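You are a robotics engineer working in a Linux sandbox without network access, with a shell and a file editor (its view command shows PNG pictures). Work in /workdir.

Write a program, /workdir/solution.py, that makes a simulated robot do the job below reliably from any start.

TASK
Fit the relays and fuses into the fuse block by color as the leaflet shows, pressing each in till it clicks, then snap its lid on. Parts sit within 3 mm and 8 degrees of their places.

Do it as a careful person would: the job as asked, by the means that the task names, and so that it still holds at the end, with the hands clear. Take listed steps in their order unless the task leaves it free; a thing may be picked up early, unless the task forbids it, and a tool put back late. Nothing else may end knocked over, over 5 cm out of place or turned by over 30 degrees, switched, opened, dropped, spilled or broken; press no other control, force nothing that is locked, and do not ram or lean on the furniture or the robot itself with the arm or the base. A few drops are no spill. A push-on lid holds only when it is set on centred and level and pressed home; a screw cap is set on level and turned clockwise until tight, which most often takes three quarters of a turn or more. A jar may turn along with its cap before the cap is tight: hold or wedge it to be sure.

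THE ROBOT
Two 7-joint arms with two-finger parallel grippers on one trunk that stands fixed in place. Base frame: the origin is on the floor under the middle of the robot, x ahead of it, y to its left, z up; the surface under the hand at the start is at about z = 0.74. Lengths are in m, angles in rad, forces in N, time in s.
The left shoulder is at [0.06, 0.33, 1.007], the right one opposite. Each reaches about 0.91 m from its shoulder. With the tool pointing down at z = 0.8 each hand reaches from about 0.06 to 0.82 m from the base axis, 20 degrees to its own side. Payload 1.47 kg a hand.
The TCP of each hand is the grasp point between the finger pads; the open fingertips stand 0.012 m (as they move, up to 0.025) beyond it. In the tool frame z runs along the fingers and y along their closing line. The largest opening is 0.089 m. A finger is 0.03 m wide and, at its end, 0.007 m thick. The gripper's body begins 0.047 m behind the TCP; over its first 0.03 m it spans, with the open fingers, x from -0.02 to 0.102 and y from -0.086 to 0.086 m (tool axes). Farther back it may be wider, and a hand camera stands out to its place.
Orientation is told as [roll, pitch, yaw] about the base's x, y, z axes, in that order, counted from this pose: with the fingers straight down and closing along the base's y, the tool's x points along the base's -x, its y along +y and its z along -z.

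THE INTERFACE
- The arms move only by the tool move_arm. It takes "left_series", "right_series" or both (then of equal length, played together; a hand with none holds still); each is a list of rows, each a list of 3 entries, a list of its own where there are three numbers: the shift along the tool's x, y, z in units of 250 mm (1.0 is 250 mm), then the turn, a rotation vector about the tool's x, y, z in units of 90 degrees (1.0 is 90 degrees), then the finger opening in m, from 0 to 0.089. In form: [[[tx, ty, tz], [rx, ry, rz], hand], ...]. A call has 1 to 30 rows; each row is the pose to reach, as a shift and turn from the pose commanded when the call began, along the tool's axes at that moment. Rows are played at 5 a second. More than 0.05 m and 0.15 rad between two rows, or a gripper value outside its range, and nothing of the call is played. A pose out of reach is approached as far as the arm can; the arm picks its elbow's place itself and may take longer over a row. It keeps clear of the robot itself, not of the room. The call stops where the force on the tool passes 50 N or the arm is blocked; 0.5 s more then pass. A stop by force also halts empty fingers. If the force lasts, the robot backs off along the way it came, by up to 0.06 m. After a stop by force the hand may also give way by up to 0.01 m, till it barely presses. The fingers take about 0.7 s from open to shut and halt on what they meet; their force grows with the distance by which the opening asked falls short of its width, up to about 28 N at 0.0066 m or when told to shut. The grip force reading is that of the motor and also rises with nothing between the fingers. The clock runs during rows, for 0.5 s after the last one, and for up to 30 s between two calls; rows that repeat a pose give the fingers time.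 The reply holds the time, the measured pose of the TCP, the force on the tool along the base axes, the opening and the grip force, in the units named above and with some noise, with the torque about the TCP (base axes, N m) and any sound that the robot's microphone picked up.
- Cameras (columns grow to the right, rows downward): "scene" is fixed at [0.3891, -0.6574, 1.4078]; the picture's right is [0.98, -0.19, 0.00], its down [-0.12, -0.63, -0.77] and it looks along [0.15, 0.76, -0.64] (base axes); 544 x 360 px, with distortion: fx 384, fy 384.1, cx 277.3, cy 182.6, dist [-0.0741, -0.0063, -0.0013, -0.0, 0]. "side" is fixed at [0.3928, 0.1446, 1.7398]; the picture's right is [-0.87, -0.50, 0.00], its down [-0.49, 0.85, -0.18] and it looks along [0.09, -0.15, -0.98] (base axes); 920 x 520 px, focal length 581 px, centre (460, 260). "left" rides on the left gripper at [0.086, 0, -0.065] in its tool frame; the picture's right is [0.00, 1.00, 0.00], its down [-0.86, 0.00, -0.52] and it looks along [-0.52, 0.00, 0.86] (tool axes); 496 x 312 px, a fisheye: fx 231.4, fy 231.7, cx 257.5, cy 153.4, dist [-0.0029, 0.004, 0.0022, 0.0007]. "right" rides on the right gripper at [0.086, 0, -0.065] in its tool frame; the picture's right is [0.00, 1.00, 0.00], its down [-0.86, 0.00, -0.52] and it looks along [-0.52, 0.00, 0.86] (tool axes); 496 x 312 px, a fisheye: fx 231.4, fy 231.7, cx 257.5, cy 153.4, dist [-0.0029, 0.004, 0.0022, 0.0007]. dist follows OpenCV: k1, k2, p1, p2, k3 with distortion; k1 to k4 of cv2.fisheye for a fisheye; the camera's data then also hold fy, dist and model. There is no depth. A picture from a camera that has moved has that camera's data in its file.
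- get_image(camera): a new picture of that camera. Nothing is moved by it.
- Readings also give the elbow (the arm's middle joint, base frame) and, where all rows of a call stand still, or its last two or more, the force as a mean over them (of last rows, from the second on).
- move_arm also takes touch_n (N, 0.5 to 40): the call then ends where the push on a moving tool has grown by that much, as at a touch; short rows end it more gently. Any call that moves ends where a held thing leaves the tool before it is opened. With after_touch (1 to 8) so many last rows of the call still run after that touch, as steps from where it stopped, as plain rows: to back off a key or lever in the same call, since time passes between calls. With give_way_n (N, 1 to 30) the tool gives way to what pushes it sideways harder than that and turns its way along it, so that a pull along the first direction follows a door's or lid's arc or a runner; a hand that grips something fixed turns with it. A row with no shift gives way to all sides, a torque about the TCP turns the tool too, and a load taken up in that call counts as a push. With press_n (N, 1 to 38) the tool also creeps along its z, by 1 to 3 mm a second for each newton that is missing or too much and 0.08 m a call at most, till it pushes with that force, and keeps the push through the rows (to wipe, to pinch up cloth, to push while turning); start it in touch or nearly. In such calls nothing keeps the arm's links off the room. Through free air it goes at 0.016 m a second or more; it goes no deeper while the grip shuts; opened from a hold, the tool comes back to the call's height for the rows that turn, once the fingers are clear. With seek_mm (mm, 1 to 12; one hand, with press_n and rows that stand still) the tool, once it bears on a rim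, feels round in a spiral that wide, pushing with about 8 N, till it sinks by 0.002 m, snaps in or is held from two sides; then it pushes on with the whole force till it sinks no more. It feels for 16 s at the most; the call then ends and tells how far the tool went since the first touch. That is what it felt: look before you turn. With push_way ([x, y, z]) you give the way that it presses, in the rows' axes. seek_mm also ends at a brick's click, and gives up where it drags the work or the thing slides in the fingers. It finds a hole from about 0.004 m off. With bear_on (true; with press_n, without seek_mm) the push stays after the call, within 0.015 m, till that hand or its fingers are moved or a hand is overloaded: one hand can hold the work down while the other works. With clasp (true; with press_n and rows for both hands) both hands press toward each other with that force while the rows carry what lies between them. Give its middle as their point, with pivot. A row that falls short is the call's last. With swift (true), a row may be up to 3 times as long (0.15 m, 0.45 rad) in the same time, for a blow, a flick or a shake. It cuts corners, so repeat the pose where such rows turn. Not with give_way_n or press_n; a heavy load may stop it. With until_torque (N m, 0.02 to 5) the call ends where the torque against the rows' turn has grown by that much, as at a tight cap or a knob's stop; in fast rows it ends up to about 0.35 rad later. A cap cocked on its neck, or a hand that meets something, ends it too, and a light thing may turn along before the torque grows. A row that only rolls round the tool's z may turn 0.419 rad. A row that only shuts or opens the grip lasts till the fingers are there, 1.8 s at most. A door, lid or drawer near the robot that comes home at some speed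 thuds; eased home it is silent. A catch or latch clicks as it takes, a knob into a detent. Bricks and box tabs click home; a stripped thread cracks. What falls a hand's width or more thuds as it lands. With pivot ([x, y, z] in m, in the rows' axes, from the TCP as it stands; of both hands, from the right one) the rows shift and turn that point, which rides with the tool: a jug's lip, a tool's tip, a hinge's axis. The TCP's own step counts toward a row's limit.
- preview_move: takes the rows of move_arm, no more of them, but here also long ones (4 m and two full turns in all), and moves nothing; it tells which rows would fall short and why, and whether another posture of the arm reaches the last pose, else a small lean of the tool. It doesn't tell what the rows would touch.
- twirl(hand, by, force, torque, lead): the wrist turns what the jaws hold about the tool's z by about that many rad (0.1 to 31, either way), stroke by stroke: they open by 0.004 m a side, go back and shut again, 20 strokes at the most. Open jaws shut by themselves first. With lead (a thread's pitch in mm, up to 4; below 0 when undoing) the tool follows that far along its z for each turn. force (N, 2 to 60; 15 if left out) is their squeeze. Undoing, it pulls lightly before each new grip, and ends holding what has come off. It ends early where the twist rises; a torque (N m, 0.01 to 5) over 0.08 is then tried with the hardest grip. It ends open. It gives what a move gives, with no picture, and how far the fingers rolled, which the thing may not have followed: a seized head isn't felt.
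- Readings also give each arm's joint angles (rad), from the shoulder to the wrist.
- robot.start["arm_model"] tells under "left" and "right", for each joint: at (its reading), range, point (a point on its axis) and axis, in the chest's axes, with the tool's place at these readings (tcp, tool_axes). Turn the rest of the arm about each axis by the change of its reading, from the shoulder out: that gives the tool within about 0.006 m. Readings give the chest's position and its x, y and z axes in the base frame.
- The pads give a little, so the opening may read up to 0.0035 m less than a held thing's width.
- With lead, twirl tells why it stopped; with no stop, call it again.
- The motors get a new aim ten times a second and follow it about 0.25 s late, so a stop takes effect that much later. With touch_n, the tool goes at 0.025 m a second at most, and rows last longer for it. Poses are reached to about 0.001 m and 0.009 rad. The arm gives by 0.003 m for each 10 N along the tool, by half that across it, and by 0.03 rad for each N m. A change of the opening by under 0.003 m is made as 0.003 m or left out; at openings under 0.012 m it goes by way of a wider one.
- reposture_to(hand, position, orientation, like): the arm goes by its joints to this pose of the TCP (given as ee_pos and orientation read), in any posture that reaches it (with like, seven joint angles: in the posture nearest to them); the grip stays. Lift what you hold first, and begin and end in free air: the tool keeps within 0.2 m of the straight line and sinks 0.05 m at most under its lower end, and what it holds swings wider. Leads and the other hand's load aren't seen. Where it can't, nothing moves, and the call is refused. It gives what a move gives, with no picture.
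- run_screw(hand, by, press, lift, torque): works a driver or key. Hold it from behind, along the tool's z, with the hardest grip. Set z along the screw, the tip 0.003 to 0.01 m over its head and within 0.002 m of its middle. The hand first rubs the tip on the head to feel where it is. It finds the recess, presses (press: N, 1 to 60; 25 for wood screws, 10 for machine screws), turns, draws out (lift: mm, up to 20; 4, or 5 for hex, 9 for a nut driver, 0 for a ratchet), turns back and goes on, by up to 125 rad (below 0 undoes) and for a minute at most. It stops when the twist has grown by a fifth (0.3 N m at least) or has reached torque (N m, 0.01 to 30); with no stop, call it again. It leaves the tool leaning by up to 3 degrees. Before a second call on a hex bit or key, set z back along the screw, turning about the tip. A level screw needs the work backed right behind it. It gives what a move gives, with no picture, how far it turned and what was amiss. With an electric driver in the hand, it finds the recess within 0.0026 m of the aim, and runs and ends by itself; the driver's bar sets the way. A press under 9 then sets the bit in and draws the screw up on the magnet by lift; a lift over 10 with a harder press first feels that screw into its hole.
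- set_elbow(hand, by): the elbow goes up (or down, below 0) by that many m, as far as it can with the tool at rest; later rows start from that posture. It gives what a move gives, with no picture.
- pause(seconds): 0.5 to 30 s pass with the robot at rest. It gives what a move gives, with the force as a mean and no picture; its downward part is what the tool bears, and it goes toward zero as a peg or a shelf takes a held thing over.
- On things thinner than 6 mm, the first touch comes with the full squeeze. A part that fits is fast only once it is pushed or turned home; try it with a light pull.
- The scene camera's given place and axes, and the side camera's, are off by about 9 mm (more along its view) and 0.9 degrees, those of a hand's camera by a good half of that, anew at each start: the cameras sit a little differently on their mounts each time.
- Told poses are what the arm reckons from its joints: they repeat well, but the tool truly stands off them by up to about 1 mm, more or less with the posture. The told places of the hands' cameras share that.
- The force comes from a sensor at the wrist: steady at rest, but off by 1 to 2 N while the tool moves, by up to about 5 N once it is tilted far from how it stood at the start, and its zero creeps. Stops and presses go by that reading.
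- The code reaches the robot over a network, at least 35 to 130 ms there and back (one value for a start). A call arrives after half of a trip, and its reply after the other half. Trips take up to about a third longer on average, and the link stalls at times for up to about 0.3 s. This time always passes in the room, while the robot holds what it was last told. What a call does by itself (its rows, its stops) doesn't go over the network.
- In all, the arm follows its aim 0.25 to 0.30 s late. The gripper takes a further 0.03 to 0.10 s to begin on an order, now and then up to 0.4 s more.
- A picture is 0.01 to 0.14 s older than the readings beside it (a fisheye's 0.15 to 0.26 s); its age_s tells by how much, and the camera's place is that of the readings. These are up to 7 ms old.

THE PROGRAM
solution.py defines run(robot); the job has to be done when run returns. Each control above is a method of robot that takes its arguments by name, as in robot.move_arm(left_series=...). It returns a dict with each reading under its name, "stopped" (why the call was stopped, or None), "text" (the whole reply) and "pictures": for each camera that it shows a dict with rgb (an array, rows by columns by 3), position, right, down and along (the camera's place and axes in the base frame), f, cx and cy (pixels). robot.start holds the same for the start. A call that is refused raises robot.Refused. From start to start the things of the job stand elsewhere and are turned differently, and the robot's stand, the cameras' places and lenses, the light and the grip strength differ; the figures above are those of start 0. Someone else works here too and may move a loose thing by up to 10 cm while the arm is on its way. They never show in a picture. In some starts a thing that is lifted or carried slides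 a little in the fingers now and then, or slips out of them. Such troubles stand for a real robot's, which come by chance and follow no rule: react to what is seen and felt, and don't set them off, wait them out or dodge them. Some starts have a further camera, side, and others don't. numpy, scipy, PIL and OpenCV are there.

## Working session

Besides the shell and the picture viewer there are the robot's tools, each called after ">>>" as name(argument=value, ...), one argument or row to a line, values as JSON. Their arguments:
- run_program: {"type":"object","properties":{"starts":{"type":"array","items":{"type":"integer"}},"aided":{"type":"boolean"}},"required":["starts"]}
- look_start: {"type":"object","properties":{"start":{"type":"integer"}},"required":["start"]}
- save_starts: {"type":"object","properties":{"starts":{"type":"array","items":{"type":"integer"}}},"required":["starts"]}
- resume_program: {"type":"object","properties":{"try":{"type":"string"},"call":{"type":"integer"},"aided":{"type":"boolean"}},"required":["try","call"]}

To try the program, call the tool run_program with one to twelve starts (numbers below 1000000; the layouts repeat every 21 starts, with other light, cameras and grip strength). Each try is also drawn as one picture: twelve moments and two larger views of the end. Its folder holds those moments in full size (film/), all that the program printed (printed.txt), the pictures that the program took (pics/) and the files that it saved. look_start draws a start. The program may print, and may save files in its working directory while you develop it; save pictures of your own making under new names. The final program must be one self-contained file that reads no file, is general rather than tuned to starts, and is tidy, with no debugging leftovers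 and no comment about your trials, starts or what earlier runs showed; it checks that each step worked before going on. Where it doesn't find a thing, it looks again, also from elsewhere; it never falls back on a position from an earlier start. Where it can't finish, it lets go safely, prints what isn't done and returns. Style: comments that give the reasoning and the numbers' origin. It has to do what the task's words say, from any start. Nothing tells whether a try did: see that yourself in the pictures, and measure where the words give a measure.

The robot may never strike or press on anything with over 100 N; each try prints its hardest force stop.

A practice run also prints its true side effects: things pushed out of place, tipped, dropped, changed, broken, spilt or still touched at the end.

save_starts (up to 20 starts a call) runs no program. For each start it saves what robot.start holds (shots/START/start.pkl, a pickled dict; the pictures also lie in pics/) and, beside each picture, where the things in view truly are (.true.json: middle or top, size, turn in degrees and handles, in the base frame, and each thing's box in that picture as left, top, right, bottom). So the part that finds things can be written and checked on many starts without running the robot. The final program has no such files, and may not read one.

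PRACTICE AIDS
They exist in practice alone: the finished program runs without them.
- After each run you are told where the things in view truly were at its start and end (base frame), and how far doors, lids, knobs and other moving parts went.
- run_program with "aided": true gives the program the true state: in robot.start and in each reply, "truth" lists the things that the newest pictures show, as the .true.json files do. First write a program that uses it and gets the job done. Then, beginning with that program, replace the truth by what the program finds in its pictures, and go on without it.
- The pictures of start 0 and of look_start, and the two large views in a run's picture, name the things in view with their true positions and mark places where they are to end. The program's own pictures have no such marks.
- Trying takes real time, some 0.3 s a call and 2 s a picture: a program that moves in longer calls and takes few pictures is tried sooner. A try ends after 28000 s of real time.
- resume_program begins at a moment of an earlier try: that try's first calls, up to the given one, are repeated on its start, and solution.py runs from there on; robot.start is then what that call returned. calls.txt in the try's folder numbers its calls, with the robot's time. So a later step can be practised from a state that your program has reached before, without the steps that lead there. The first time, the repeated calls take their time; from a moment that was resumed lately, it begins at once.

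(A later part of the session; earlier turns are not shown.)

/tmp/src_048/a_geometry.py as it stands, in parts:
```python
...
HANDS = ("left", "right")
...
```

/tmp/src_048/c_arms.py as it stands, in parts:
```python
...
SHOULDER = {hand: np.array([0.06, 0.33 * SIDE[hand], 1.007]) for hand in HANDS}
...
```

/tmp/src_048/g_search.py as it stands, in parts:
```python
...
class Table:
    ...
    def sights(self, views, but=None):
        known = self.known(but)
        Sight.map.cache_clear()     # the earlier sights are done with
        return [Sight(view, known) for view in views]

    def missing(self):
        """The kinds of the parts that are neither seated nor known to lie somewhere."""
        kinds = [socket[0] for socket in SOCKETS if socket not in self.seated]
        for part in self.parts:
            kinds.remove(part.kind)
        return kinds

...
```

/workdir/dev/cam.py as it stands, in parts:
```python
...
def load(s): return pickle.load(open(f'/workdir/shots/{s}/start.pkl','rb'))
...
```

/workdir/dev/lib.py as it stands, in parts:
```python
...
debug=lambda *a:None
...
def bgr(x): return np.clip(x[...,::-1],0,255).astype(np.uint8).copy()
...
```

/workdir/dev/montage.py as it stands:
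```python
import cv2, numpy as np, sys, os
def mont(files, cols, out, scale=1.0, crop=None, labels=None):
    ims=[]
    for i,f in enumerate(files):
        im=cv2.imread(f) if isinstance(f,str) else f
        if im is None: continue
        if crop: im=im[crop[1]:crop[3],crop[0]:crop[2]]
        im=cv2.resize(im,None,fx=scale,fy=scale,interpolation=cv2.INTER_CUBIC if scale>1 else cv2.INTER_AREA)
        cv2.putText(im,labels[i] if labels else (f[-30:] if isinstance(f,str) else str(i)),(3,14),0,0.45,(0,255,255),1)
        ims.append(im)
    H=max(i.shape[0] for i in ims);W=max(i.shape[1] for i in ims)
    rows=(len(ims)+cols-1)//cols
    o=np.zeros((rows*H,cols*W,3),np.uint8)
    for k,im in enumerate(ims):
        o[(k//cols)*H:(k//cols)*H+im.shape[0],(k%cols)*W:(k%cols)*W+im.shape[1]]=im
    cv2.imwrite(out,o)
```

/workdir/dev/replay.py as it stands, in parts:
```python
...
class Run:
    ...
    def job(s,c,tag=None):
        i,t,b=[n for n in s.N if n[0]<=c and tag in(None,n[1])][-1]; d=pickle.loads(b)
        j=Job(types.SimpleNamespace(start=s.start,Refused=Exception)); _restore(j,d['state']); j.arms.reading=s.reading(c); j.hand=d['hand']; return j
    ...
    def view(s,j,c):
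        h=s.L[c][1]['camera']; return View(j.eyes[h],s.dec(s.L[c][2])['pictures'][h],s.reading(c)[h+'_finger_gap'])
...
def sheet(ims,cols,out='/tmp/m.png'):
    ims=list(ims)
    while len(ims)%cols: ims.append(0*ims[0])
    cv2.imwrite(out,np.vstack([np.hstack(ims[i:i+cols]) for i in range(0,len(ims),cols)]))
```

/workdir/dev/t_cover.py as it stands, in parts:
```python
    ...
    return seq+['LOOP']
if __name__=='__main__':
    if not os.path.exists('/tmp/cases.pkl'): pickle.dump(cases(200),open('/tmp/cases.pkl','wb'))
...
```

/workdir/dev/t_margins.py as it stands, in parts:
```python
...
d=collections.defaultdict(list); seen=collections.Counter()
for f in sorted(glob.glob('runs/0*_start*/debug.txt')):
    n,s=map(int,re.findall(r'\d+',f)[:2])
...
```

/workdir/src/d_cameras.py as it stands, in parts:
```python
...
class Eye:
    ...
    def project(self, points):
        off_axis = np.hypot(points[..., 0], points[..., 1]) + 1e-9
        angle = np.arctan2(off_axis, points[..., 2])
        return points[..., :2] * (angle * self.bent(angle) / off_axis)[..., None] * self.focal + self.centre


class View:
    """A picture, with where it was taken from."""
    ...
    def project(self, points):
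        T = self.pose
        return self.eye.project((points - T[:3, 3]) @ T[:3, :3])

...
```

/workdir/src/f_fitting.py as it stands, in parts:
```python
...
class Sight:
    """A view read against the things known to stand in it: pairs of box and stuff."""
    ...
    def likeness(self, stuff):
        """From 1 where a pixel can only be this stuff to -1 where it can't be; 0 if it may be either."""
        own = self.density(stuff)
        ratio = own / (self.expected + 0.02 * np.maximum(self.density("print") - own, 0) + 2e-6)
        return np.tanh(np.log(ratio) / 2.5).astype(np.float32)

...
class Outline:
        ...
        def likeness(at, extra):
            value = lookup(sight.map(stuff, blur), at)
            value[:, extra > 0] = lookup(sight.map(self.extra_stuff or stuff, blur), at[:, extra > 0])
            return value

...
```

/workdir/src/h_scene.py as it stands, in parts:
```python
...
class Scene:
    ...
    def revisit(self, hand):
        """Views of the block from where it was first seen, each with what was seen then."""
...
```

```bash
cd /workdir && cat src/j_handling.py
```

```text
# ---------------------------------------------------------------- handling a part

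TOUCH = 4.0         # N: above the 1 to 2 N by which the sensor is off while the tool moves
WORKPLACE = 0.14    # m before the block: a part that slips there has 0.2 m to roll before the table's edge
QUARTER = pose(R=yawed(np.pi / 2))


class Handler(Scene):
    """Takes parts up, passes them from hand to hand and puts them down."""

    def __init__(self, robot):
        super().__init__(robot)
        self.held = {hand: None for hand in HANDS}      # a Part with its pose in the tool's frame
        self.failures = []      # (hand, tool pose) of the holds that came to nothing
        self.astray = None      # the point about which something has to be looked for

    def lost(self, why, point):
        self.astray = point
        return Trouble(why)

    def hold(self, hand, part):
        if any(thing is not None and thing.shape is LID for thing in (part, self.held[hand])):
            self.table.headroom = LID_HEADROOM if part is None else HEADROOM
        self.held[hand], self.arms.load[hand] = part, [] if part is None else part.boxes

    def width(self, hand):
        part = self.held[hand]
        return 2 * np.abs(part.pose[1, :3]) @ part.shape.hull[1]

    def gripping(self, hand):
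        """The pads give, so the opening reads up to 3.5 mm less than the width of what they hold."""
        return -4 * MM < self.arms.gap(hand) - self.width(hand) < 2.5 * MM

    def check_grip(self, hand):
        if self.arms.gap(hand) < 3 * MM:
            self.hold(hand, None)
            raise self.lost(f"it slipped out of the {hand} hand", self.arms.tool(hand)[:3, 3])
        if not self.gripping(hand):
            raise Trouble(f"it sits askew in the {hand} hand")

    @contextlib.contextmanager
    def watching(self, hand):
        """A move ends where the held thing leaves the fingers; they then need a moment to shut."""
        try:
            yield
        finally:
            if self.arms.reading["stopped"]:
                self.arms.rest(hand, 3)
            self.check_grip(hand)

    def carry(self, hand, T):
        with self.watching(hand):
            self.go(hand, T)

    def feel_to(self, hand, T):
        """Goes straight to T but stops at a touch. Returns how far short of it that was."""
        if not self.arms.straight(hand, T, touch_n=TOUCH):
            self.arms.settle(hand, T)
        return apart(self.arms.tool(hand), T)[0]

    def rise(self, hand):
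        """Straight up till hand and load are above all else."""
        T = self.arms.tool(hand)
        gain = self.ceiling + 0.01 - lowest(T, self.arms.boxes(hand))
        if gain > 2 * MM:
            self.arms.straight(hand, moved(T, gain * EZ))

    def let_go(self, hand, play):
        """Opens a little and draws the fingers back along their length."""
        self.arms.jaws(hand, max(self.arms.gap(hand), self.width(hand)) + 2 * play)
        self.hold(hand, None)
        self.arms.straight(hand, backed(self.arms.tool(hand), self.ceiling))

    def hover(self, plan):
        self.park(OTHER[plan.hand])
        self.arms.opening[plan.hand] = plan.opening
        self.go(plan.hand, backed(plan.tool, self.ceiling))
        return self.picture(plan.hand)

    def approach(self, plan):
        """Goes over a part for a last look at it and its neighbours: someone may have moved them.
        A lamp's glare can wash a part out from there, so one that seems gone gets a look from elsewhere."""
        part, table, views = plan.thing, self.table, [self.hover(plan)]
        near = [other for other in table.parts if other is not part and table.shown(views, other.centre)
                and np.linalg.norm(other.centre - part.centre) < 0.05]
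        doubtful = [other for other in [part] + near if not table.confirm(other, views)]
        for other in doubtful:
            if not table.confirm(other, self.vantage(plan.hand, other.centre, views)):
                table.parts.remove(other)
                raise self.lost(f"the {other.kind} one is not where it was", other.centre)
        if doubtful:
            self.go(plan.hand, backed(plan.tool, self.ceiling))
        table.parts.remove(part)

    def line_up(self, plan):
        """Brings the hand exactly onto the line of its way in. The plan counts as failed till it has worked."""
        self.failures.append((plan.hand, plan.tool))
        self.astray = plan.thing.centre
        self.arms.settle(plan.hand, backed(plan.tool, self.ceiling))

    def take(self, plan):
        hand, arms = plan.hand, self.arms
        self.line_up(plan)
        short = self.feel_to(hand, plan.tool)
        debug("   take", hand, plan.use, "short %.1f" % (short * 1e3), arms.force(hand))
        if short > 2.5 * MM:
            arms.straight(hand, backed(plan.tool, self.ceiling))
            raise Trouble("the fingers met something on their way down")
        if short > 0.6 * MM:
            arms.nudge(hand, -1 * MM * plan.tool[:3, 2])
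        self.hold(hand, squared(plan.thing.at(inv(arms.tool(hand)) @ plan.thing.pose)))
        arms.jaws(hand, 0)
        debug("   gap %.1f of %.1f" % (arms.gap(hand) * 1e3, self.width(hand) * 1e3), arms.force(hand))
        if not self.gripping(hand):
            self.let_go(hand, 3 * MM)
            raise Trouble("the fingers got no proper hold")
        with self.watching(hand):
            self.rise(hand)
        self.failures.pop()
        self.astray = None

    def drag(self, plan):
        hand, arms = plan.hand, self.arms
        self.line_up(plan)
        arms.rest(hand)
        zero = arms.force(hand)
        short = self.feel_to(hand, plan.tool @ pose(4 * MM * EZ))
        debug("   drag", hand, "short %.1f" % (short * 1e3), plan.shift.round(3))
        if short < 8 * MM:
            shares = np.r_[0, 0, np.linspace(0, 1, 12), 1]
            arms.press(hand, 5.0, moved(arms.tool(hand), shares[:, None] * plan.shift))
            arms.relax(hand, zero)
        arms.straight(hand, backed(arms.tool(hand), self.ceiling))
        self.find_again(plan.thing.kind, plan.thing.centre + plan.shift, hand)

    def find_again(self, kind, point, hand):
        """Sees how a part has come to rest: from where the hand is, else from two sides."""
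        table = self.table
        if not (table.refit(kind, point, [self.picture(hand)]) or table.refit(kind, point, self.study(point))):
            raise self.lost("it did not stay where it was put", point)
        self.astray = None

    def measure(self, hand, views):
        """Refits the held thing to both cameras' views."""
        part, known = self.held[hand], self.table.known()
        for h in HANDS:
            boxes = placed(self.arms.tool(h), hand_boxes(self.arms.gap(h)))
            known += [(b, "dark") for b in boxes[:6]] + [(b, "room") for b in boxes[6:]]
        score, seen = fit_held([Sight(view, known) for view in views], part, self.arms.tool(hand))
        debug("   measure", hand, "%.2f" % score, np.round((seen.pose - part.pose)[:3, 3] * 1e3, 1), "%.1f deg" % np.degrees(apart(seen.pose, part.pose)[1]))
        if score > 0.12:        # a black relay between black fingers scores from 0.13 up
            self.hold(hand, seen)

    def inspect(self, hand):
        """Shows the held part to both cameras."""
        self.park(OTHER[hand])
        self.carry(hand, self.meeting(hand))
        own = self.picture(hand)
        self.go(OTHER[hand], self.meeting(OTHER[hand]) @ pose(-0.07 * EZ))
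        self.measure(hand, [own, self.picture(OTHER[hand])])

    def inspect_lid(self, hand):
        """The hand's own camera sees the lid's long sides, and the other one is sent to see its end."""
        other, views = OTHER[hand], [self.picture(hand)]
        ends = apply(self.arms.tool(hand) @ self.held[hand].pose, corners(LID_BODY)[[1, 3]] * (0, 1, 1))
        for _ in range(2):
            views += self.vantage(other, ends[np.argmax(SIDE[other] * ends[:, 1])], views[1:])
        self.park(other)
        self.check_grip(hand)
        self.measure(hand, views)

    def meeting(self, taker):
        """Where the taker holds a part at a hand-over: in front of the block, with both hands leaning
        45 degrees towards each other and 15 degrees back, which keeps the wrists off their stops."""
        R = turn(0.26 * EY) @ pointing(np.pi, -SIDE[taker] * np.pi / 4 * EX)
        return pose([self.block[0, 3] - WORKPLACE, 0.015 * SIDE[taker], self.height + 0.145], R)

    def head_hold(self, giver):
        """The taker's pose in the part's frame: crosswise to the giver's fingers, and as deep on
        the head as leaves 2.5 mm between the hands; that has to be 7 mm at least."""
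        part = self.held[giver]
        y = SIDE[giver] * np.round(part.pose[2, :3]) * (1, 1, 0)
        width = np.abs(y) @ part.shape.size
        giving = placed(inv(part.pose), hand_boxes(self.width(giver) + 4 * MM))
        for depth in np.arange(14, 6.9, -0.5) * MM if abs(y).sum() == 1 else ():
            hold = pose((part.shape.size[2] - depth + fingertip(width)) * EZ, np.stack([np.cross(y, -EZ), y, -EZ], 1))
            if min(clearance(hold[None], hand_boxes(width + play), giving)[0] for play in (0, 14 * MM)) > 2.5 * MM:
                return hold
        raise Trouble("too little of its head is free for the other hand")

    def pass_on(self, giver):
        """Hands the part over, so that the other hand has it by the head."""
        taker, arms = OTHER[giver], self.arms
        hold = self.head_hold(giver)
        self.carry(giver, self.meeting(taker) @ inv(self.held[giver].pose @ hold))
        own = self.picture(giver)
        arms.opening[taker] = np.abs(hold[:3, 1]) @ self.held[giver].shape.size + 14 * MM
        self.go(taker, self.meeting(taker) @ pose(-0.06 * EZ))
        self.check_grip(giver)
        self.measure(giver, [own, self.picture(taker)])
        part = self.held[giver].at(arms.tool(giver) @ self.held[giver].pose)
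        T = part.pose @ self.head_hold(giver)
        arms.straight(taker, T @ pose(-0.03 * EZ))
        short = self.feel_to(taker, T)
        debug("   taker short %.1f" % (short * 1e3), "at %.1f" % (1e3 * (inv(part.pose) @ T)[2, 3]), arms.force(taker))
        if short > 2 * MM:
            self.part_hands(taker)
            raise Trouble("the hands met")
        self.hold(taker, squared(part.at(inv(arms.tool(taker)) @ part.pose)))
        arms.jaws(taker, 0)
        debug("   gap %.1f of %.1f" % (arms.gap(taker) * 1e3, self.width(taker) * 1e3), arms.force(taker), arms.force(giver))
        if not self.gripping(taker):
            self.part_hands(taker)
            raise Trouble("the other hand got no proper hold")
        self.part_hands(giver)
        self.check_grip(taker)
        self.measure(taker, [self.picture(giver), self.picture(taker)])

    def part_hands(self, hand):
        """One hand leaves the part to the other."""
        if self.held[hand] is not None:
            self.arms.jaws(hand, self.width(hand) + 10 * MM)
            self.hold(hand, None)
        self.arms.straight(hand, self.arms.tool(hand) @ pose(-0.07 * EZ))

    def laid(self, hand):
        """The tool's axes with which the held part lies flat, or so nearly that it falls flat,
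        turning the tool about its closing line as little as will do."""
        part = self.held[hand]
        options = []
        for angle in np.radians(np.arange(-60, 61, 1.0)):
            R = pointing(0) @ turn(angle * EY)
            up = np.abs((R @ part.pose[:3, :3])[2])
            body, fingers = lowest(pose(R=R), part.boxes), lowest(pose(R=R), self.arms.boxes(hand)[:11])
            off_flat = np.arccos(min(1, max(up[1], up[0] - 0.02 * (part.shape is not BIG_RELAY))))
            options.append((off_flat + 0.1 * abs(angle) + 100 * max(0, body + 0.5 * MM - fingers), angle))
        return pointing(0) @ turn(min(options)[1] * EY)

    def free_spots(self):
        """Points on bare table that both hands reach with ease, the roomiest first."""
        table = self.table
        taken = ~table.top | footprint(table.obstacles() + table.bumps, table.grid)
        room = cv2.distanceTransform(np.pad(~taken, 1).astype(np.uint8), cv2.DIST_L2, 5)[1:-1, 1:-1] * CELL
        points, room = table.grid[::5, ::5].reshape(-1, 3), room[::5, ::5].ravel()
        aside = np.linalg.norm(points[:, :2] - (self.block[0, 3] - WORKPLACE, 0), axis=1)
        worth = np.minimum(room, 0.075) - 0.1 * aside
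        for hand in HANDS:
            worth -= ~in_reach(hand, pose(points + 0.03 * EZ, DOWN), 0.05) | (points[:, 0] < 0.33)
        return points[np.argsort(-worth)[:8]]

    def put_down(self, hand):
        """Lays the held part on a free spot and finds out how it came to rest."""
        part, R, arms = self.held[hand], self.laid(hand), self.arms
        self.park(OTHER[hand])
        now = arms.posture(hand)
        for spot in self.free_spots():
            tools = pose(spot, yawed(np.radians(np.arange(0, 360, 15))) @ R)
            tools[:, :3, 3] += spot - apply(tools, part.centre[None])[:, 0]
            tools[:, 2, 3] += self.height - lowest(tools, part.boxes)
            q = posture(hand, tools)
            cost = np.abs(q[:, 6] - now[6]) + np.abs(q[:, 6] - np.pi) + 3 * np.linalg.norm(q[:, 3:6] - now[3:6], axis=1)
            good = reaches(hand, tools, self.ceiling) & (stretch(hand, backed(tools, self.ceiling)) > 0.25) & (
                clearance(tools, hand_boxes(self.width(hand) + 14 * MM), self.table.obstacles()) > 0.01)
            if good.any():
                break
        else:
            raise Trouble("there is no room to put it down")
        T = tools[np.where(good, cost, np.inf).argmin()]
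        self.go(hand, moved(T, (self.table.headroom + 0.012) * EZ))
        self.set_down(hand, T)
        point = (arms.tool(hand) @ part.pose @ part.shape.body[0])[:3, 3]
        self.let_go(hand, 7 * MM)
        self.find_again(part.kind, point, hand)

    def set_down(self, hand, T):
        """Lowers the load towards the pose T till it stands. If something else is in the way, it is lifted again."""
        arms = self.arms
        arms.rest(hand)
        zero = arms.force(hand)
        arms.straight(hand, moved(T, 0.012 * EZ), touch_n=TOUCH)
        if arms.tool(hand)[2, 3] > T[2, 3] + 0.015 and arms.gap(hand) > 3 * MM:
            self.table.bumps.append((pose(T[:3, 3]), np.array([0.04, 0.04, 0.03])))
            self.rise(hand)
            raise self.lost("something lies where it was to be put down", T[:3, 3])
        arms.straight(hand, moved(T, -5 * MM * EZ), step=2 * MM, touch_n=3.0)
        arms.rest(hand)
        debug("   down %.1f" % (1e3 * (arms.tool(hand)[2, 3] - T[2, 3])), arms.force(hand) - zero)
        arms.relax(hand, zero)

    def abandon(self, hand):
        """Lowers the load where it is till it rests on something, and lets go of it."""
        T = self.arms.tool(hand)
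        self.arms.rest(hand)
        zero, drop = self.arms.force(hand), lowest(T, self.arms.boxes(hand)) - self.height
        self.arms.straight(hand, moved(T, -drop * EZ), step=4 * MM, touch_n=3.0)
        self.arms.relax(hand, zero)
        self.astray = self.arms.tool(hand)[:3, 3]
        self.let_go(hand, 5 * MM)


def fit_held(sights, part, tool):
    """How a held thing sits in the tool's frame. Returns (score, thing).

    It is mostly within 2 mm of how it was taken. It may also have slid and turned between the pads,
    and a big relay, being square, may have lain a quarter turn from how it seemed to.
    """
    outline, spread = OUTLINES[part.shape], np.array([2.5 * MM, 0.7 * MM, 2.5 * MM, 0, 0.12, 0])

    def fit(T, handicap=0.0):
        for blur, size in ((2.0, 1.0), (1.0, 0.3)):
            score, T = outline.refine(sights, part.stuff, T, tool[:3, :3], size * spread, blur, 0.008 * size ** 2)
        return score - handicap, T

    pads, shifts = pose(0.018 * EZ), np.arange(-24, 25, 3) * MM
    slides = tool @ stepped(pads, [(x, 0, z, 0, angle, 0) for x in shifts for z in shifts
                                   for angle in np.radians(np.arange(-36, 37, 12))]) @ inv(pads) @ part.pose
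    scores = outline.score(sights, part.stuff, slides, 2.0)
    score, T = max(fit(tool @ part.pose), fit(slides[scores.argmax()], 0.08), key=lambda f: f[0])
    if part.shape is BIG_RELAY:
        score, T = max((score, T), fit(T @ QUARTER, 0.02), key=lambda f: f[0])
    return score, squared(part.at(inv(tool) @ T))


def squared(part):
    """A held part as the pads force it to be: centred between them, with a face flat on each."""
    R = part.pose[:3, :3]
    normal = R[:, np.abs(R[1]).argmax()]
    normal = normal * np.sign(normal[1])
    middle = part.shape.hull[0]
    centre = (part.pose @ middle)[:3, 3] * (1, 0, 1)
    return part.at(pose(centre, turn(np.cross(normal, EY)) @ R) @ inv(middle))
```

```bash
cd /workdir && cat src/k_job.py; cat dev/replay.py; cat dev/build.sh dev/final.sh
```

```text
# ---------------------------------------------------------------- the job

PATIENCE = 6000     # s: four times what the job takes


def rocking(T, tilt, twist):
    """Poses that twist T to and fro about the upright while its lean goes round twice."""
    phase = np.linspace(0, 2 * np.pi, 11)[1:]
    lean = tilt * np.sin(phase / 2)
    turns = np.stack([lean * np.sin(2 * phase), lean * np.cos(2 * phase), twist * np.sin(phase)], 1)
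    return pose(T[:3, 3], turn(turns) @ T[:3, :3])


class Job(Handler):
    """Fills the sockets in the leaflet's order and closes the block."""

    def __init__(self, robot):
        super().__init__(robot)
        self.attempts_to_put_down = 0

    def push_home(self, hand, home, entry, tilt, twist):
        """Presses the load down towards the tool pose home till it clicks; returns whether it did.

        Giving way sideways lets the lead-in centre it. If it stays more than entry over home it stands
        on the rim, and the hand feels round for the hole. A slight tilt or twist makes it catch on the
        collar, so it is rocked as the push grows; 32 N keep the jolt at the end well under 100 N.
        """
        arms = self.arms

        def press(force, poses, **options):
            arms.press(hand, force, poses, **options)
            debug("      press", force, *options, np.round((arms.tool(hand) - home)[:3, 3] * 1e3, 1), arms.force(hand), (arms.reading["stopped"] or "")[24:80])
            return arms.tool(hand)[2, 3] - home[2, 3]

        arms.rest(hand)
        zero, pivot = arms.force(hand), self.held[hand].pose[:3, 3].tolist()
        arms.sounds.clear()
        for force in (9, 15):
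            left = press(force, [arms.tool(hand)] * 7, give_way_n=1.5)
        if left > entry and not arms.clicked():
            arms.relax(hand, zero)
            left = press(15, [arms.tool(hand)] * 3, seek_mm=5)
        for force in (19, 23, 27, 30, 32):
            if not arms.clicked() and abs(left) < 7.5 * MM:
                left = press(force, rocking(arms.tool(hand), tilt, twist), pivot=pivot)
            if not arms.clicked() and abs(left) < 7.5 * MM and force > 20:
                left = press(force, [arms.tool(hand)] * 7, give_way_n=1.5)
        arms.relax(hand, zero)
        return arms.clicked()

    def tamp(self, hand, top):
        """Presses with shut fingers on what stands at or over a point, harder and harder, till it clicks.
        Returns whether it did, and how far over the point the fingers ended."""
        arms = self.arms
        arms.jaws(hand, 0)
        T = pose(top, arms.tool(hand)[:3, :3]) @ pose(-fingertip(0) * EZ)
        arms.straight(hand, moved(T, 0.025 * EZ))
        arms.rest(hand)
        zero = arms.force(hand)
        arms.sounds.clear()
        touched = self.feel_to(hand, moved(T, -5 * MM * EZ)) > 1.5 * MM
        for force in (12, 18, 24, 28, 32):
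            # A part that stays high is cocked, and would give way to a hard push with a jolt.
            if touched and not arms.clicked() and (force == 12 or arms.tool(hand)[2, 3] < T[2, 3] + 7.5 * MM):
                arms.press(hand, force, [arms.tool(hand)] * 7, give_way_n=2.0)
                debug("      tamp", force, np.round((arms.tool(hand) - T)[:3, 3] * 1e3, 1), arms.force(hand))
        arms.relax(hand, zero)
        left = arms.tool(hand)[2, 3] - T[2, 3]
        arms.straight(hand, moved(T, 0.05 * EZ))
        return arms.clicked(), left

    def aim(self, hand, socket):
        """The tool's pose that has the held part in its seat, the handier way round."""
        tools = self.blocks[hand] @ seat(socket) @ pose(R=yawed(np.array([0, np.pi]))) @ inv(self.held[hand].pose)
        cost = np.abs(posture(hand, tools)[:, 6] - np.pi) + 10 * ~in_reach(hand, moved(tools, 0.05 * EZ), 0.004)
        return tools[cost.argmin()]

    def by_head(self, hand):
        """Whether the hold still does for pushing: along the part, with the tips clear of the collar."""
        part = self.held[hand]
        tips = apply(inv(part.pose), np.array([[x, 0, fingertip(self.width(hand))] for x in (-15 * MM, 0, 15 * MM)]))
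        return (part.pose[2, 2] < -0.9 and np.abs(tips[1, :2]).max() < 8 * MM
                and tips[:, 2].min() > 6.5 * MM and tips[1, 2] < part.shape.size[2] - 4 * MM)

    def enter(self, hand, home, height, entry, tilt, twist):
        """Lowers the load from over the tool pose home and pushes it there; height is where it first
        may touch. Returns whether it clicked, and whether it is at least in its place."""
        self.carry(hand, moved(home, 0.05 * EZ))
        with self.watching(hand):
            if self.feel_to(hand, moved(home, (height + 4 * MM) * EZ)) > 3 * MM:
                return False, False
        clicked = self.push_home(hand, home, entry, tilt, twist)
        return clicked, clicked or abs(self.arms.tool(hand)[2, 3] - home[2, 3]) < 6 * MM

    def insert(self, hand, socket):
        """Seats the part that the hand holds by its head. If the blades don't find their slots,
        it is looked at again, and a big relay is also tried a quarter turn round."""
        seated, shape = self.blocks[hand] @ seat(socket), self.held[hand].shape
        for attempt in range(3):
            if attempt:
                self.inspect(hand)
            if attempt == 2 and shape is BIG_RELAY:
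                self.hold(hand, self.held[hand].at(self.held[hand].pose @ QUARTER))
            if not self.by_head(hand):
                raise Trouble("it has slid in the fingers")
            self.park(OTHER[hand])
            clicked, placed_in = self.enter(hand, self.aim(hand, socket), BLADE, 7.5 * MM, 0.025, 0.04)
            if placed_in:
                break
            self.rise(hand)
            self.arms.rest(hand, 3)
            if self.arms.gap(hand) < 3 * MM:        # its blades held it back in the socket
                break
            self.check_grip(hand)
        else:
            raise Trouble("it does not go into its socket")
        self.let_go(hand, 3.5 * MM)
        if not (clicked and self.arms.clicked()):   # let go of, a part that has jammed in the hold can right itself
            clicked, left = self.tamp(hand, seated[:3, 3] + shape.size[2] * EZ)
            if not clicked and left < -2.5 * MM:
                raise self.lost("it did not stay in its socket", seated[:3, 3])
            if not clicked:
                self.table.add(Part(socket[0], moved(seated, left * EZ), 0.2))
                raise Trouble("it did not click")
        self.table.seated.append(socket)

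    def locate(self, known):
        """Makes sure of a thing's place, and of whatever has gone astray."""
        table, point = self.table, self.astray
        self.astray = None
        if point is not None or not known():
            self.search(lambda: known() and (point is None or table.complete()), point)
        if not known():
            raise Trouble("it is nowhere to be seen")

    def choose(self, kind, home):
        """What to do next for a part of this kind: take it, or first get it or a neighbour clear."""
        table = self.table
        parts = [part for part in table.parts if part.kind == kind]
        plan = best_of(plan_part(table, part, home, self.failures) for part in parts)
        if plan is None or plan.room < 2 * MM or plan.worth < 1:
            plan = best_of([plan] + [plan_drag(table, part, self.failures) for part in parts])
        if plan is None or plan.room < TIGHT:
            plan = best_of([plan] + [plan_part(table, other, None, self.failures) for other in table.parts
                                     if other.kind != kind and gaps(other.boxes, parts[0].boxes).min() < 0.02])
        return plan

    def scrutinise(self, part):
        """A closer look at a part that is hard to get at or was hard to make out."""
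        table, views = self.table, self.study(part.centre)
        table.parts.remove(part)
        better = table.refit(part.kind, part.centre, views)
        if better is None and not table.confirm(part, views):
            raise self.lost("it is not where it was", part.centre)
        if better is None:
            table.add(part)
        (better or part).studied = True

    def fit(self, socket):
        kind, table = socket[0], self.table
        for _ in range(8):
            self.locate(lambda: any(part.kind == kind for part in table.parts))
            plan = self.choose(kind, self.block @ seat(socket))
            if plan is None:        # it may have been misjudged, so the next attempt starts from a new look
                self.scrutinise(next(part for part in table.parts if part.kind == kind))
                raise Trouble("the fingers can't get at it")
            part, hand = plan.thing, plan.hand
            debug(kind, plan.use, hand, "room %.1f worth %.1f" % (plan.room * 1e3, plan.worth), "t", self.arms.reading["t"])
            if not part.studied and (plan.room < 3 * MM or part.score < 0.5 or abs(part.pose[2, :3]).max() < 0.99):
                self.scrutinise(part)
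                continue
            self.approach(plan)
            if plan.use == "drag":
                self.drag(plan)
                continue
            self.take(plan)
            if plan.use == "fit":
                return self.insert(hand, socket)
            if plan.use == "pass":
                self.pass_on(hand)
                return self.insert(OTHER[hand], socket)
            self.put_down(hand)
        raise Trouble("it could not be got into a hand by its head")

    def take_lid(self):
        table = self.table
        self.locate(lambda: table.lid is not None)
        plan = plan_lid(table, self.failures)
        if plan is None:
            raise Trouble("the fingers can't get at its handle")
        debug("lid", plan.hand, "room %.1f worth %.1f" % (plan.room * 1e3, plan.worth), plan.hold[2].round(3).tolist())
        if not table.confirm_lid([self.hover(plan)]):
            table.lid = None
            raise self.lost("it is not where it was", plan.thing.centre)
        plan.thing.pose, table.lid = table.lid, None
        self.take(plan)
        return plan.hand

    def close(self):
        """Sets the lid on and presses it home. Its rim has to find the block's edge all round, so it is
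        measured in the hand first. If it does not snap, it is left on the block, to be taken anew."""
        hand = next((h for h in HANDS if self.held[h] is not None), None) or self.take_lid()

        def home():
            held = self.held[hand].pose
            return lid_home(self.blocks[hand], self.arms.tool(hand) @ held) @ inv(held)

        for _ in range(2):
            self.carry(hand, moved(home(), 0.05 * EZ))
            self.inspect_lid(hand)
            if self.enter(hand, home(), LID_OVERLAP, 2.8 * MM, 0.01, 0.015)[0]:
                self.let_go(hand, 5 * MM)
                if not self.arms.clicked():
                    raise self.lost("it came off again", self.block[:3, 3])
                return
            with self.watching(hand):
                self.rise(hand)
        self.abandon(hand)
        raise Trouble("it did not snap on")

    def recover(self):
        """Gets both hands clear, and empty of parts; in the last resort just where they are."""
        for hand in HANDS:
            if self.held[hand] is not None and self.arms.gap(hand) < 3 * MM:
                self.hold(hand, None)
                self.astray = self.arms.tool(hand)[:3, 3]
            self.rise(hand)
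        for hand in HANDS:
            if self.held[hand] is not None and self.held[hand].kind != "lid":
                self.attempts_to_put_down += 1
                (self.put_down if self.attempts_to_put_down < 3 else self.abandon)(hand)
        self.attempts_to_put_down = 0

    def persist(self, name, step, tries):
        """Tries a step till it works; returns whether it did."""
        for _ in range(tries):
            if self.arms.reading["t"] > PATIENCE:
                break
            try:
                self.recover()
                step()
                return True
            except (Trouble, ValueError, IndexError, cv2.error) as trouble:     # a fit can also break down
                print(f"{name}: {trouble}")
                debug("TROUBLE", name, trouble, "" if isinstance(trouble, Trouble) else "CRASH " + __import__("traceback").format_exc())
        return False

    def assemble(self):
        """Does what it can, and returns what is left undone.

        A part that defeats it gets another turn after the others, which may have been in its way.
        The lid goes on only over a full block.
        """
        def empty():
            return [socket for socket in SOCKETS if socket not in self.table.seated]

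        for tries in (8, 4):
            for socket in empty():
                self.persist(f"{socket[0]} part", lambda: self.fit(socket), tries)
        if not empty() and self.persist("lid", self.close, 5):
            return []
        return [f"the {socket[0]} part is not fitted" for socket in empty()] + ["the lid is not on"]

    def withdraw(self):
        """Ends with both hands empty and well clear of the work."""
        for hand in sorted(HANDS, key=lambda h: self.held[h] is not None):
            with contextlib.suppress(Trouble):
                if self.held[hand] is not None:
                    self.abandon(hand)
                self.rise(hand)
                self.park(hand)


def run(robot):
    job = Job(robot)
    undone = job.assemble() if job.persist("looking round", job.survey, 3) else ["nothing is fitted"]
    job.withdraw()
    print("Not done: " + "; ".join(undone) if undone else "All parts are fitted and the lid is snapped on.")
    debug("RESULT", undone, job.arms.reading["t"])
from lib import *
import pickle as _pickle, types
_h=open('/workdir/dev/hooks.py').read()
exec(_h[_h.index('def _state'):_h.index('def _truth')])
class Run:
    def __init__(s,name):
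        s.name=name; s.dir=sorted(glob.glob(f'/workdir/runs/{name}*'))[0]
        s.L=pickle.load(open(s.dir+'/log.pkl','rb')); s.N=pickle.load(open(s.dir+'/notes.pkl','rb'))
        s.start=s.dec(s.L[0][2])
    def dec(s,r):
        return dict(r,pictures={c:dict(p,rgb=cv2.imdecode(p['rgb'],1)) for c,p in r['pictures'].items()})
    def reading(s,c):
        while s.L[c][0]=='get_image' or not isinstance(s.L[c][2],dict): c-=1
        return s.L[c][2]
    def job(s,c,tag=None):
        i,t,b=[n for n in s.N if n[0]<=c and tag in(None,n[1])][-1]; d=pickle.loads(b)
        j=Job(types.SimpleNamespace(start=s.start,Refused=Exception)); _restore(j,d['state']); j.arms.reading=s.reading(c); j.hand=d['hand']; return j
    def shots(s,a,b): return [c for c in range(a,b+1) if s.L[c][0]=='get_image']
    def view(s,j,c):
        h=s.L[c][1]['camera']; return View(j.eyes[h],s.dec(s.L[c][2])['pictures'][h],s.reading(c)[h+'_finger_gap'])
    def truth(s,c,kind,near):
        tr=[t for t in s.L[c][2].get('truth',[]) if kind in t['name'].split()]
        return min(tr,key=lambda t:np.linalg.norm(t['centre']-near)) if tr else None
def draw(view,boxes,colour=(0,255,0),im=None,k=2):
    if im is None: im=cv2.resize(bgr(view.rgb),None,fx=k,fy=k,interpolation=cv2.INTER_CUBIC)
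    for b in boxes:
        P=corners(b)
        for i in range(8):
            for j in range(i):
                if bin(i^j).count('1')==1:
                    px=(view.project(np.linspace(P[i],P[j],8))+.5)*k-.5
                    cv2.polylines(im,[np.round(px*4).astype(np.int32)],False,colour,1,cv2.LINE_AA,2)
    return im
def sheet(ims,cols,out='/tmp/m.png'):
    ims=list(ims)
    while len(ims)%cols: ims.append(0*ims[0])
    cv2.imwrite(out,np.vstack([np.hstack(ims[i:i+cols]) for i in range(0,len(ims),cols)]))
#!/bin/bash
# build.sh [extra files]: the layers, the hooks, the extras, then the recorder
cd /workdir; cat src/[a-z]_*.py dev/hooks.py "$@" dev/logwrap.py > solution.py; python -c "import ast;ast.parse(open('solution.py').read())"; python -m pyflakes solution.py 2>/dev/null | head
#!/bin/bash
cd /workdir; cat src/[a-z]_*.py | grep -v '^\s*debug(' > ${1:-solution.py}
python - ${1:-solution.py} <<'P'
import ast,sys,re,collections
s=open(sys.argv[1]).read(); t=ast.parse(s)
words=collections.Counter(re.findall(r'\w+',re.sub(r'""".*?"""|#[^\n]*','',s,flags=re.S)))
names=set()
for n in ast.walk(t):
    if isinstance(n,(ast.FunctionDef,ast.ClassDef)): names.add(n.name)
    if isinstance(n,ast.Name) and isinstance(n.ctx,ast.Store): names.add(n.id)
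    if isinstance(n,ast.Attribute) and isinstance(n.ctx,ast.Store): names.add(n.attr)
    if isinstance(n,ast.alias): names.add(n.asname or n.name)
print('once:',[n for n in names if words[n]<2])
for f in ast.walk(t):
    if isinstance(f,ast.FunctionDef):
        st={n.id for n in ast.walk(f) if isinstance(n,ast.Name) and isinstance(n.ctx,ast.Store)}|{a.arg for a in f.args.args}
        ld={n.id for n in ast.walk(f) if isinstance(n,ast.Name) and isinstance(n.ctx,ast.Load)}
        if st-ld-{'_','self'}: print('unused in',f.name,st-ld-{'_','self'})
for i,l in enumerate(s.splitlines(),1):
    if len(l)>120 or 'debug' in l or 'truth' in l: print(i,len(l),l[:60])
print(len(s.splitlines()),'lines')
P
```

```bash
cd /workdir && cat dev/lib.py dev/hooks.py | head -120; ls runs/049_start1001; cat runs/049_start100[1357]/printed.txt
```

```text
import sys,glob,time,pickle,json,os
sys.path.insert(0,'/workdir/dev')
from cam import load,truth
from montage import mont
debug=lambda *a:None
for _f in sorted(glob.glob('/workdir/src/[a-y]_*.py')):
    exec(compile(open(_f).read(),_f,'exec'),globals())
np.set_printoptions(precision=4,suppress=True,linewidth=160)
def toolof(st,h): return pose(st[h+'_ee_pos'],Rotation.from_euler('xyz',st[h+'_orientation']).as_matrix()@DOWN)
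def bgr(x): return np.clip(x[...,::-1],0,255).astype(np.uint8).copy()
def getlog(run):
    d=sorted(glob.glob(f'/workdir/runs/{run}*'))[0] if '/' not in run else run
    L=pickle.load(open(d+'/log.pkl','rb'))
    for n,k,r in L:
        if isinstance(r,dict):
            for p in r.get('pictures',{}).values(): p['rgb']=cv2.imdecode(p['rgb'],1)
    return L
def tail(L,a,b=None):
    for i,(n,k,r) in list(enumerate(L))[a:b]:
        if n=='move_arm' and isinstance(r,dict):
            h='left' if 'left_series' in k else 'right'
            print(i,h[0],len(k[h+'_series']),{x:y for x,y in k.items() if 'series' not in x} or '',r['t'],r[h+'_ee_pos'],np.round(np.degrees(r[h+'_orientation'])).astype(int),'F',r[h+'_wrist_force'],'g',r[h+'_finger_gap'],'j',np.round(r[h+'_joint angles'],1),r['stopped'] or '',[l[:200] for l in r['text'].splitlines() if not l.startswith(('t:','left_','right_','chest','left joints','right joints'))] or '')
        else: print(i,n,str(k)[:100],r if isinstance(r,str) else '')
def heading(v): return np.arctan2(v[1], v[0])


debug = print
import pickle as _pickle
def _state(job):
    t = job.table
    P = lambda p: p and (p.kind, p.pose, p.score, p.slotted, p.studied)
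    return dict(errors={h: e.error for h, e in job.eyes.items()}, woods={h: e.wood for h, e in job.eyes.items()}, block=job.block, blocks=job.blocks,
                table={k: getattr(t, k) for k in ('lid', 'leaflet', 'strips', 'seated', 'clutter', 'board', 'headroom', 'bumps')}, top=np.packbits(t.top), bare=np.packbits(t.bare), parts=[P(p) for p in t.parts],
                held={h: P(p) for h, p in job.held.items()}, opening=job.arms.opening, failures=job.failures, astray=job.astray)
def _restore(job, s):
    def P(a):
        if a is None: return None
        p = Part(*a[:4]); p.studied = a[4]; return p
    for h in HANDS: job.eyes[h].error, job.eyes[h].wood = s['errors'][h], s['woods'][h]; job.held[h] = P(s['held'][h]); job.arms.load[h] = job.held[h].boxes if job.held[h] else []
    job.block, job.blocks, job.failures, job.astray = s['block'], s['blocks'], s['failures'], s['astray']
    job.arms.opening = dict(s['opening'])
    t = job.table = Table(job.block); t.__dict__.update(s['table']); t.parts = [P(p) for p in s['parts']]
    t.top = np.unpackbits(s['top'])[:t.top.size].reshape(t.top.shape) > 0
    if 'bare' in s: t.bare = np.unpackbits(s['bare'])[:t.top.size].reshape(t.top.shape) > 0
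def _truth(job, hand, tag):
    part = job.held[hand]
    if part is None or not getattr(job, '_truth', None): return
    tool = job.arms.tool(hand); T = tool @ part.pose
    c = (T @ (pose(0.0275 * EZ) if part.kind == 'lid' else part.shape.hull[0]))[:3, 3]
    tr = [t for t in job._truth if part.kind in t['name'].split() and np.linalg.norm(t['centre'] - c) < .04]
    if tr: print('      ~truth', tag, 'err(tool)', ((c - tr[0]['centre']) @ tool[:3, :3] * 1e3).round(1), 'tilt %.0f vs %s' % (np.degrees(np.arccos(np.clip(T[2, 2], -1, 1))), tr[0]['tilt']), 'yaw', tr[0]['yaw'])
def _wrap(name, before=None, after=None):
    plain = getattr(Job, name)
    def f(job, *a, **k):
        if before: before(job, *a)
        r = plain(job, *a, **k)
        if after: after(job, *a)
        return r
    setattr(Job, name, f)
def _note(tag):
    return lambda job, *a: job.robot.note(tag, state=_state(job), hand=a[0] if a and isinstance(a[0], str) else None)
def _pic(job, hand):
    job._truth = job.robot.log[-1][2].get('truth')
_wrap('picture', after=_pic)
for _n in ('fit', 'close', 'insert', 'recover'):
    _wrap(_n, before=lambda job, *a, _n=_n: job.table is not None and _note(_n)(job, *a))
def _m0(job, hand, *a): _note('measure')(job, hand); _truth(job, hand, 'before')
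_wrap('measure', before=_m0, after=lambda job, hand, *a: _truth(job, hand, 'after '))
def _p0(job, hand, *a):
    job.picture(hand); _truth(job, hand, 'at socket'); _note('push')(job, hand)
_wrap('push_home', before=_p0)
calls.txt
debug.txt
film
film.png
log.pkl
notes.pkl
pics
printed.txt
revisit.pkl
solution.py
 286 RESULT True {'name': 'black relay', 'centre': [0.614, 0.074, 0.786], 'size': [0.028, 0.028, 0.037], 'yaw'
 253 RESULT False {'name': 'black relay', 'centre': [0.624, 0.164, 0.787], 'size': [0.028, 0.028, 0.037], 'yaw
 236 RESULT False {'name': 'black relay', 'centre': [0.544, 0.161, 0.789], 'size': [0.028, 0.028, 0.037], 'yaw
 282 RESULT True {'name': 'black relay', 'centre': [0.544, -0.11, 0.793], 'size': [0.028, 0.028, 0.037], 'yaw'
```

```bash
cd /workdir && cat > dev/t_revisit.py <<'E'
from replay import *
def case(s):
    r=Run(f'049_start{s}'); c=len(r.L)-1
    j=r.job(c,'dropped'); out,fk=pickle.load(open(r.dir+'/revisit.pkl','rb'))
    def V(h,told,rgb,gap):
        v=View(j.eyes[h],dict(position=told[:3,3],right=told[:3,0],down=told[:3,1],along=told[:3,2],rgb=rgb),gap); return v
    views={'left':[],'right':[]}
    for h,told,rgb,gap,t0,r0,g0 in out:
        v=V(h,told,rgb,gap); v.earlier=Sight(V(h,t0,r0,g0),fk); views[h].append(v)
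    line=[l for l in open(r.dir+'/debug.txt') if 'RESULT' in l][0]
    tr=eval(line[line.index('{'):])
    return r,j,views,tr
if __name__=='__main__':
    s=int(sys.argv[1]); r,j,views,tr=case(s); print(tr, j.block[:3,3], j.table.missing())
    c=np.array(tr['centre']); h=sys.argv[2] if len(sys.argv)>2 else min(HANDS,key=lambda h:np.linalg.norm(SHOULDER[h]-c))
    ims=[]
    for sg in j.table.sights(views[h]):
        u,v=sg.view.project(c[None])[0]
        def crop(im): return cv2.resize(cv2.getRectSubPix(np.ascontiguousarray(im),(150,110),(float(u),float(v))),None,fx=1.5,fy=1.5)
        g=lambda x:np.repeat(np.clip(x,0,255).astype(np.uint8)[...,None],3,2)
        ims+=[crop(bgr(255*(sg.view.earlier.view.rgb/255)**.6)),crop(bgr(255*(sg.view.rgb/255)**.6)),crop(g(128+127*sg.likeness('black')))]
    sheet(ims,6)
E
export OMP_NUM_THREADS=1 OPENBLAS_NUM_THREADS=1; cd dev && python t_revisit.py 1001
```

```text
{'name': 'black relay', 'centre': [0.614, 0.074, 0.786], 'size': [0.028, 0.028, 0.037], 'yaw': -19.0, 'tilt': 57, 'foot_top_z': [0.76, 0.811]} [0.5899 0.0798 0.7699] ['black']
```

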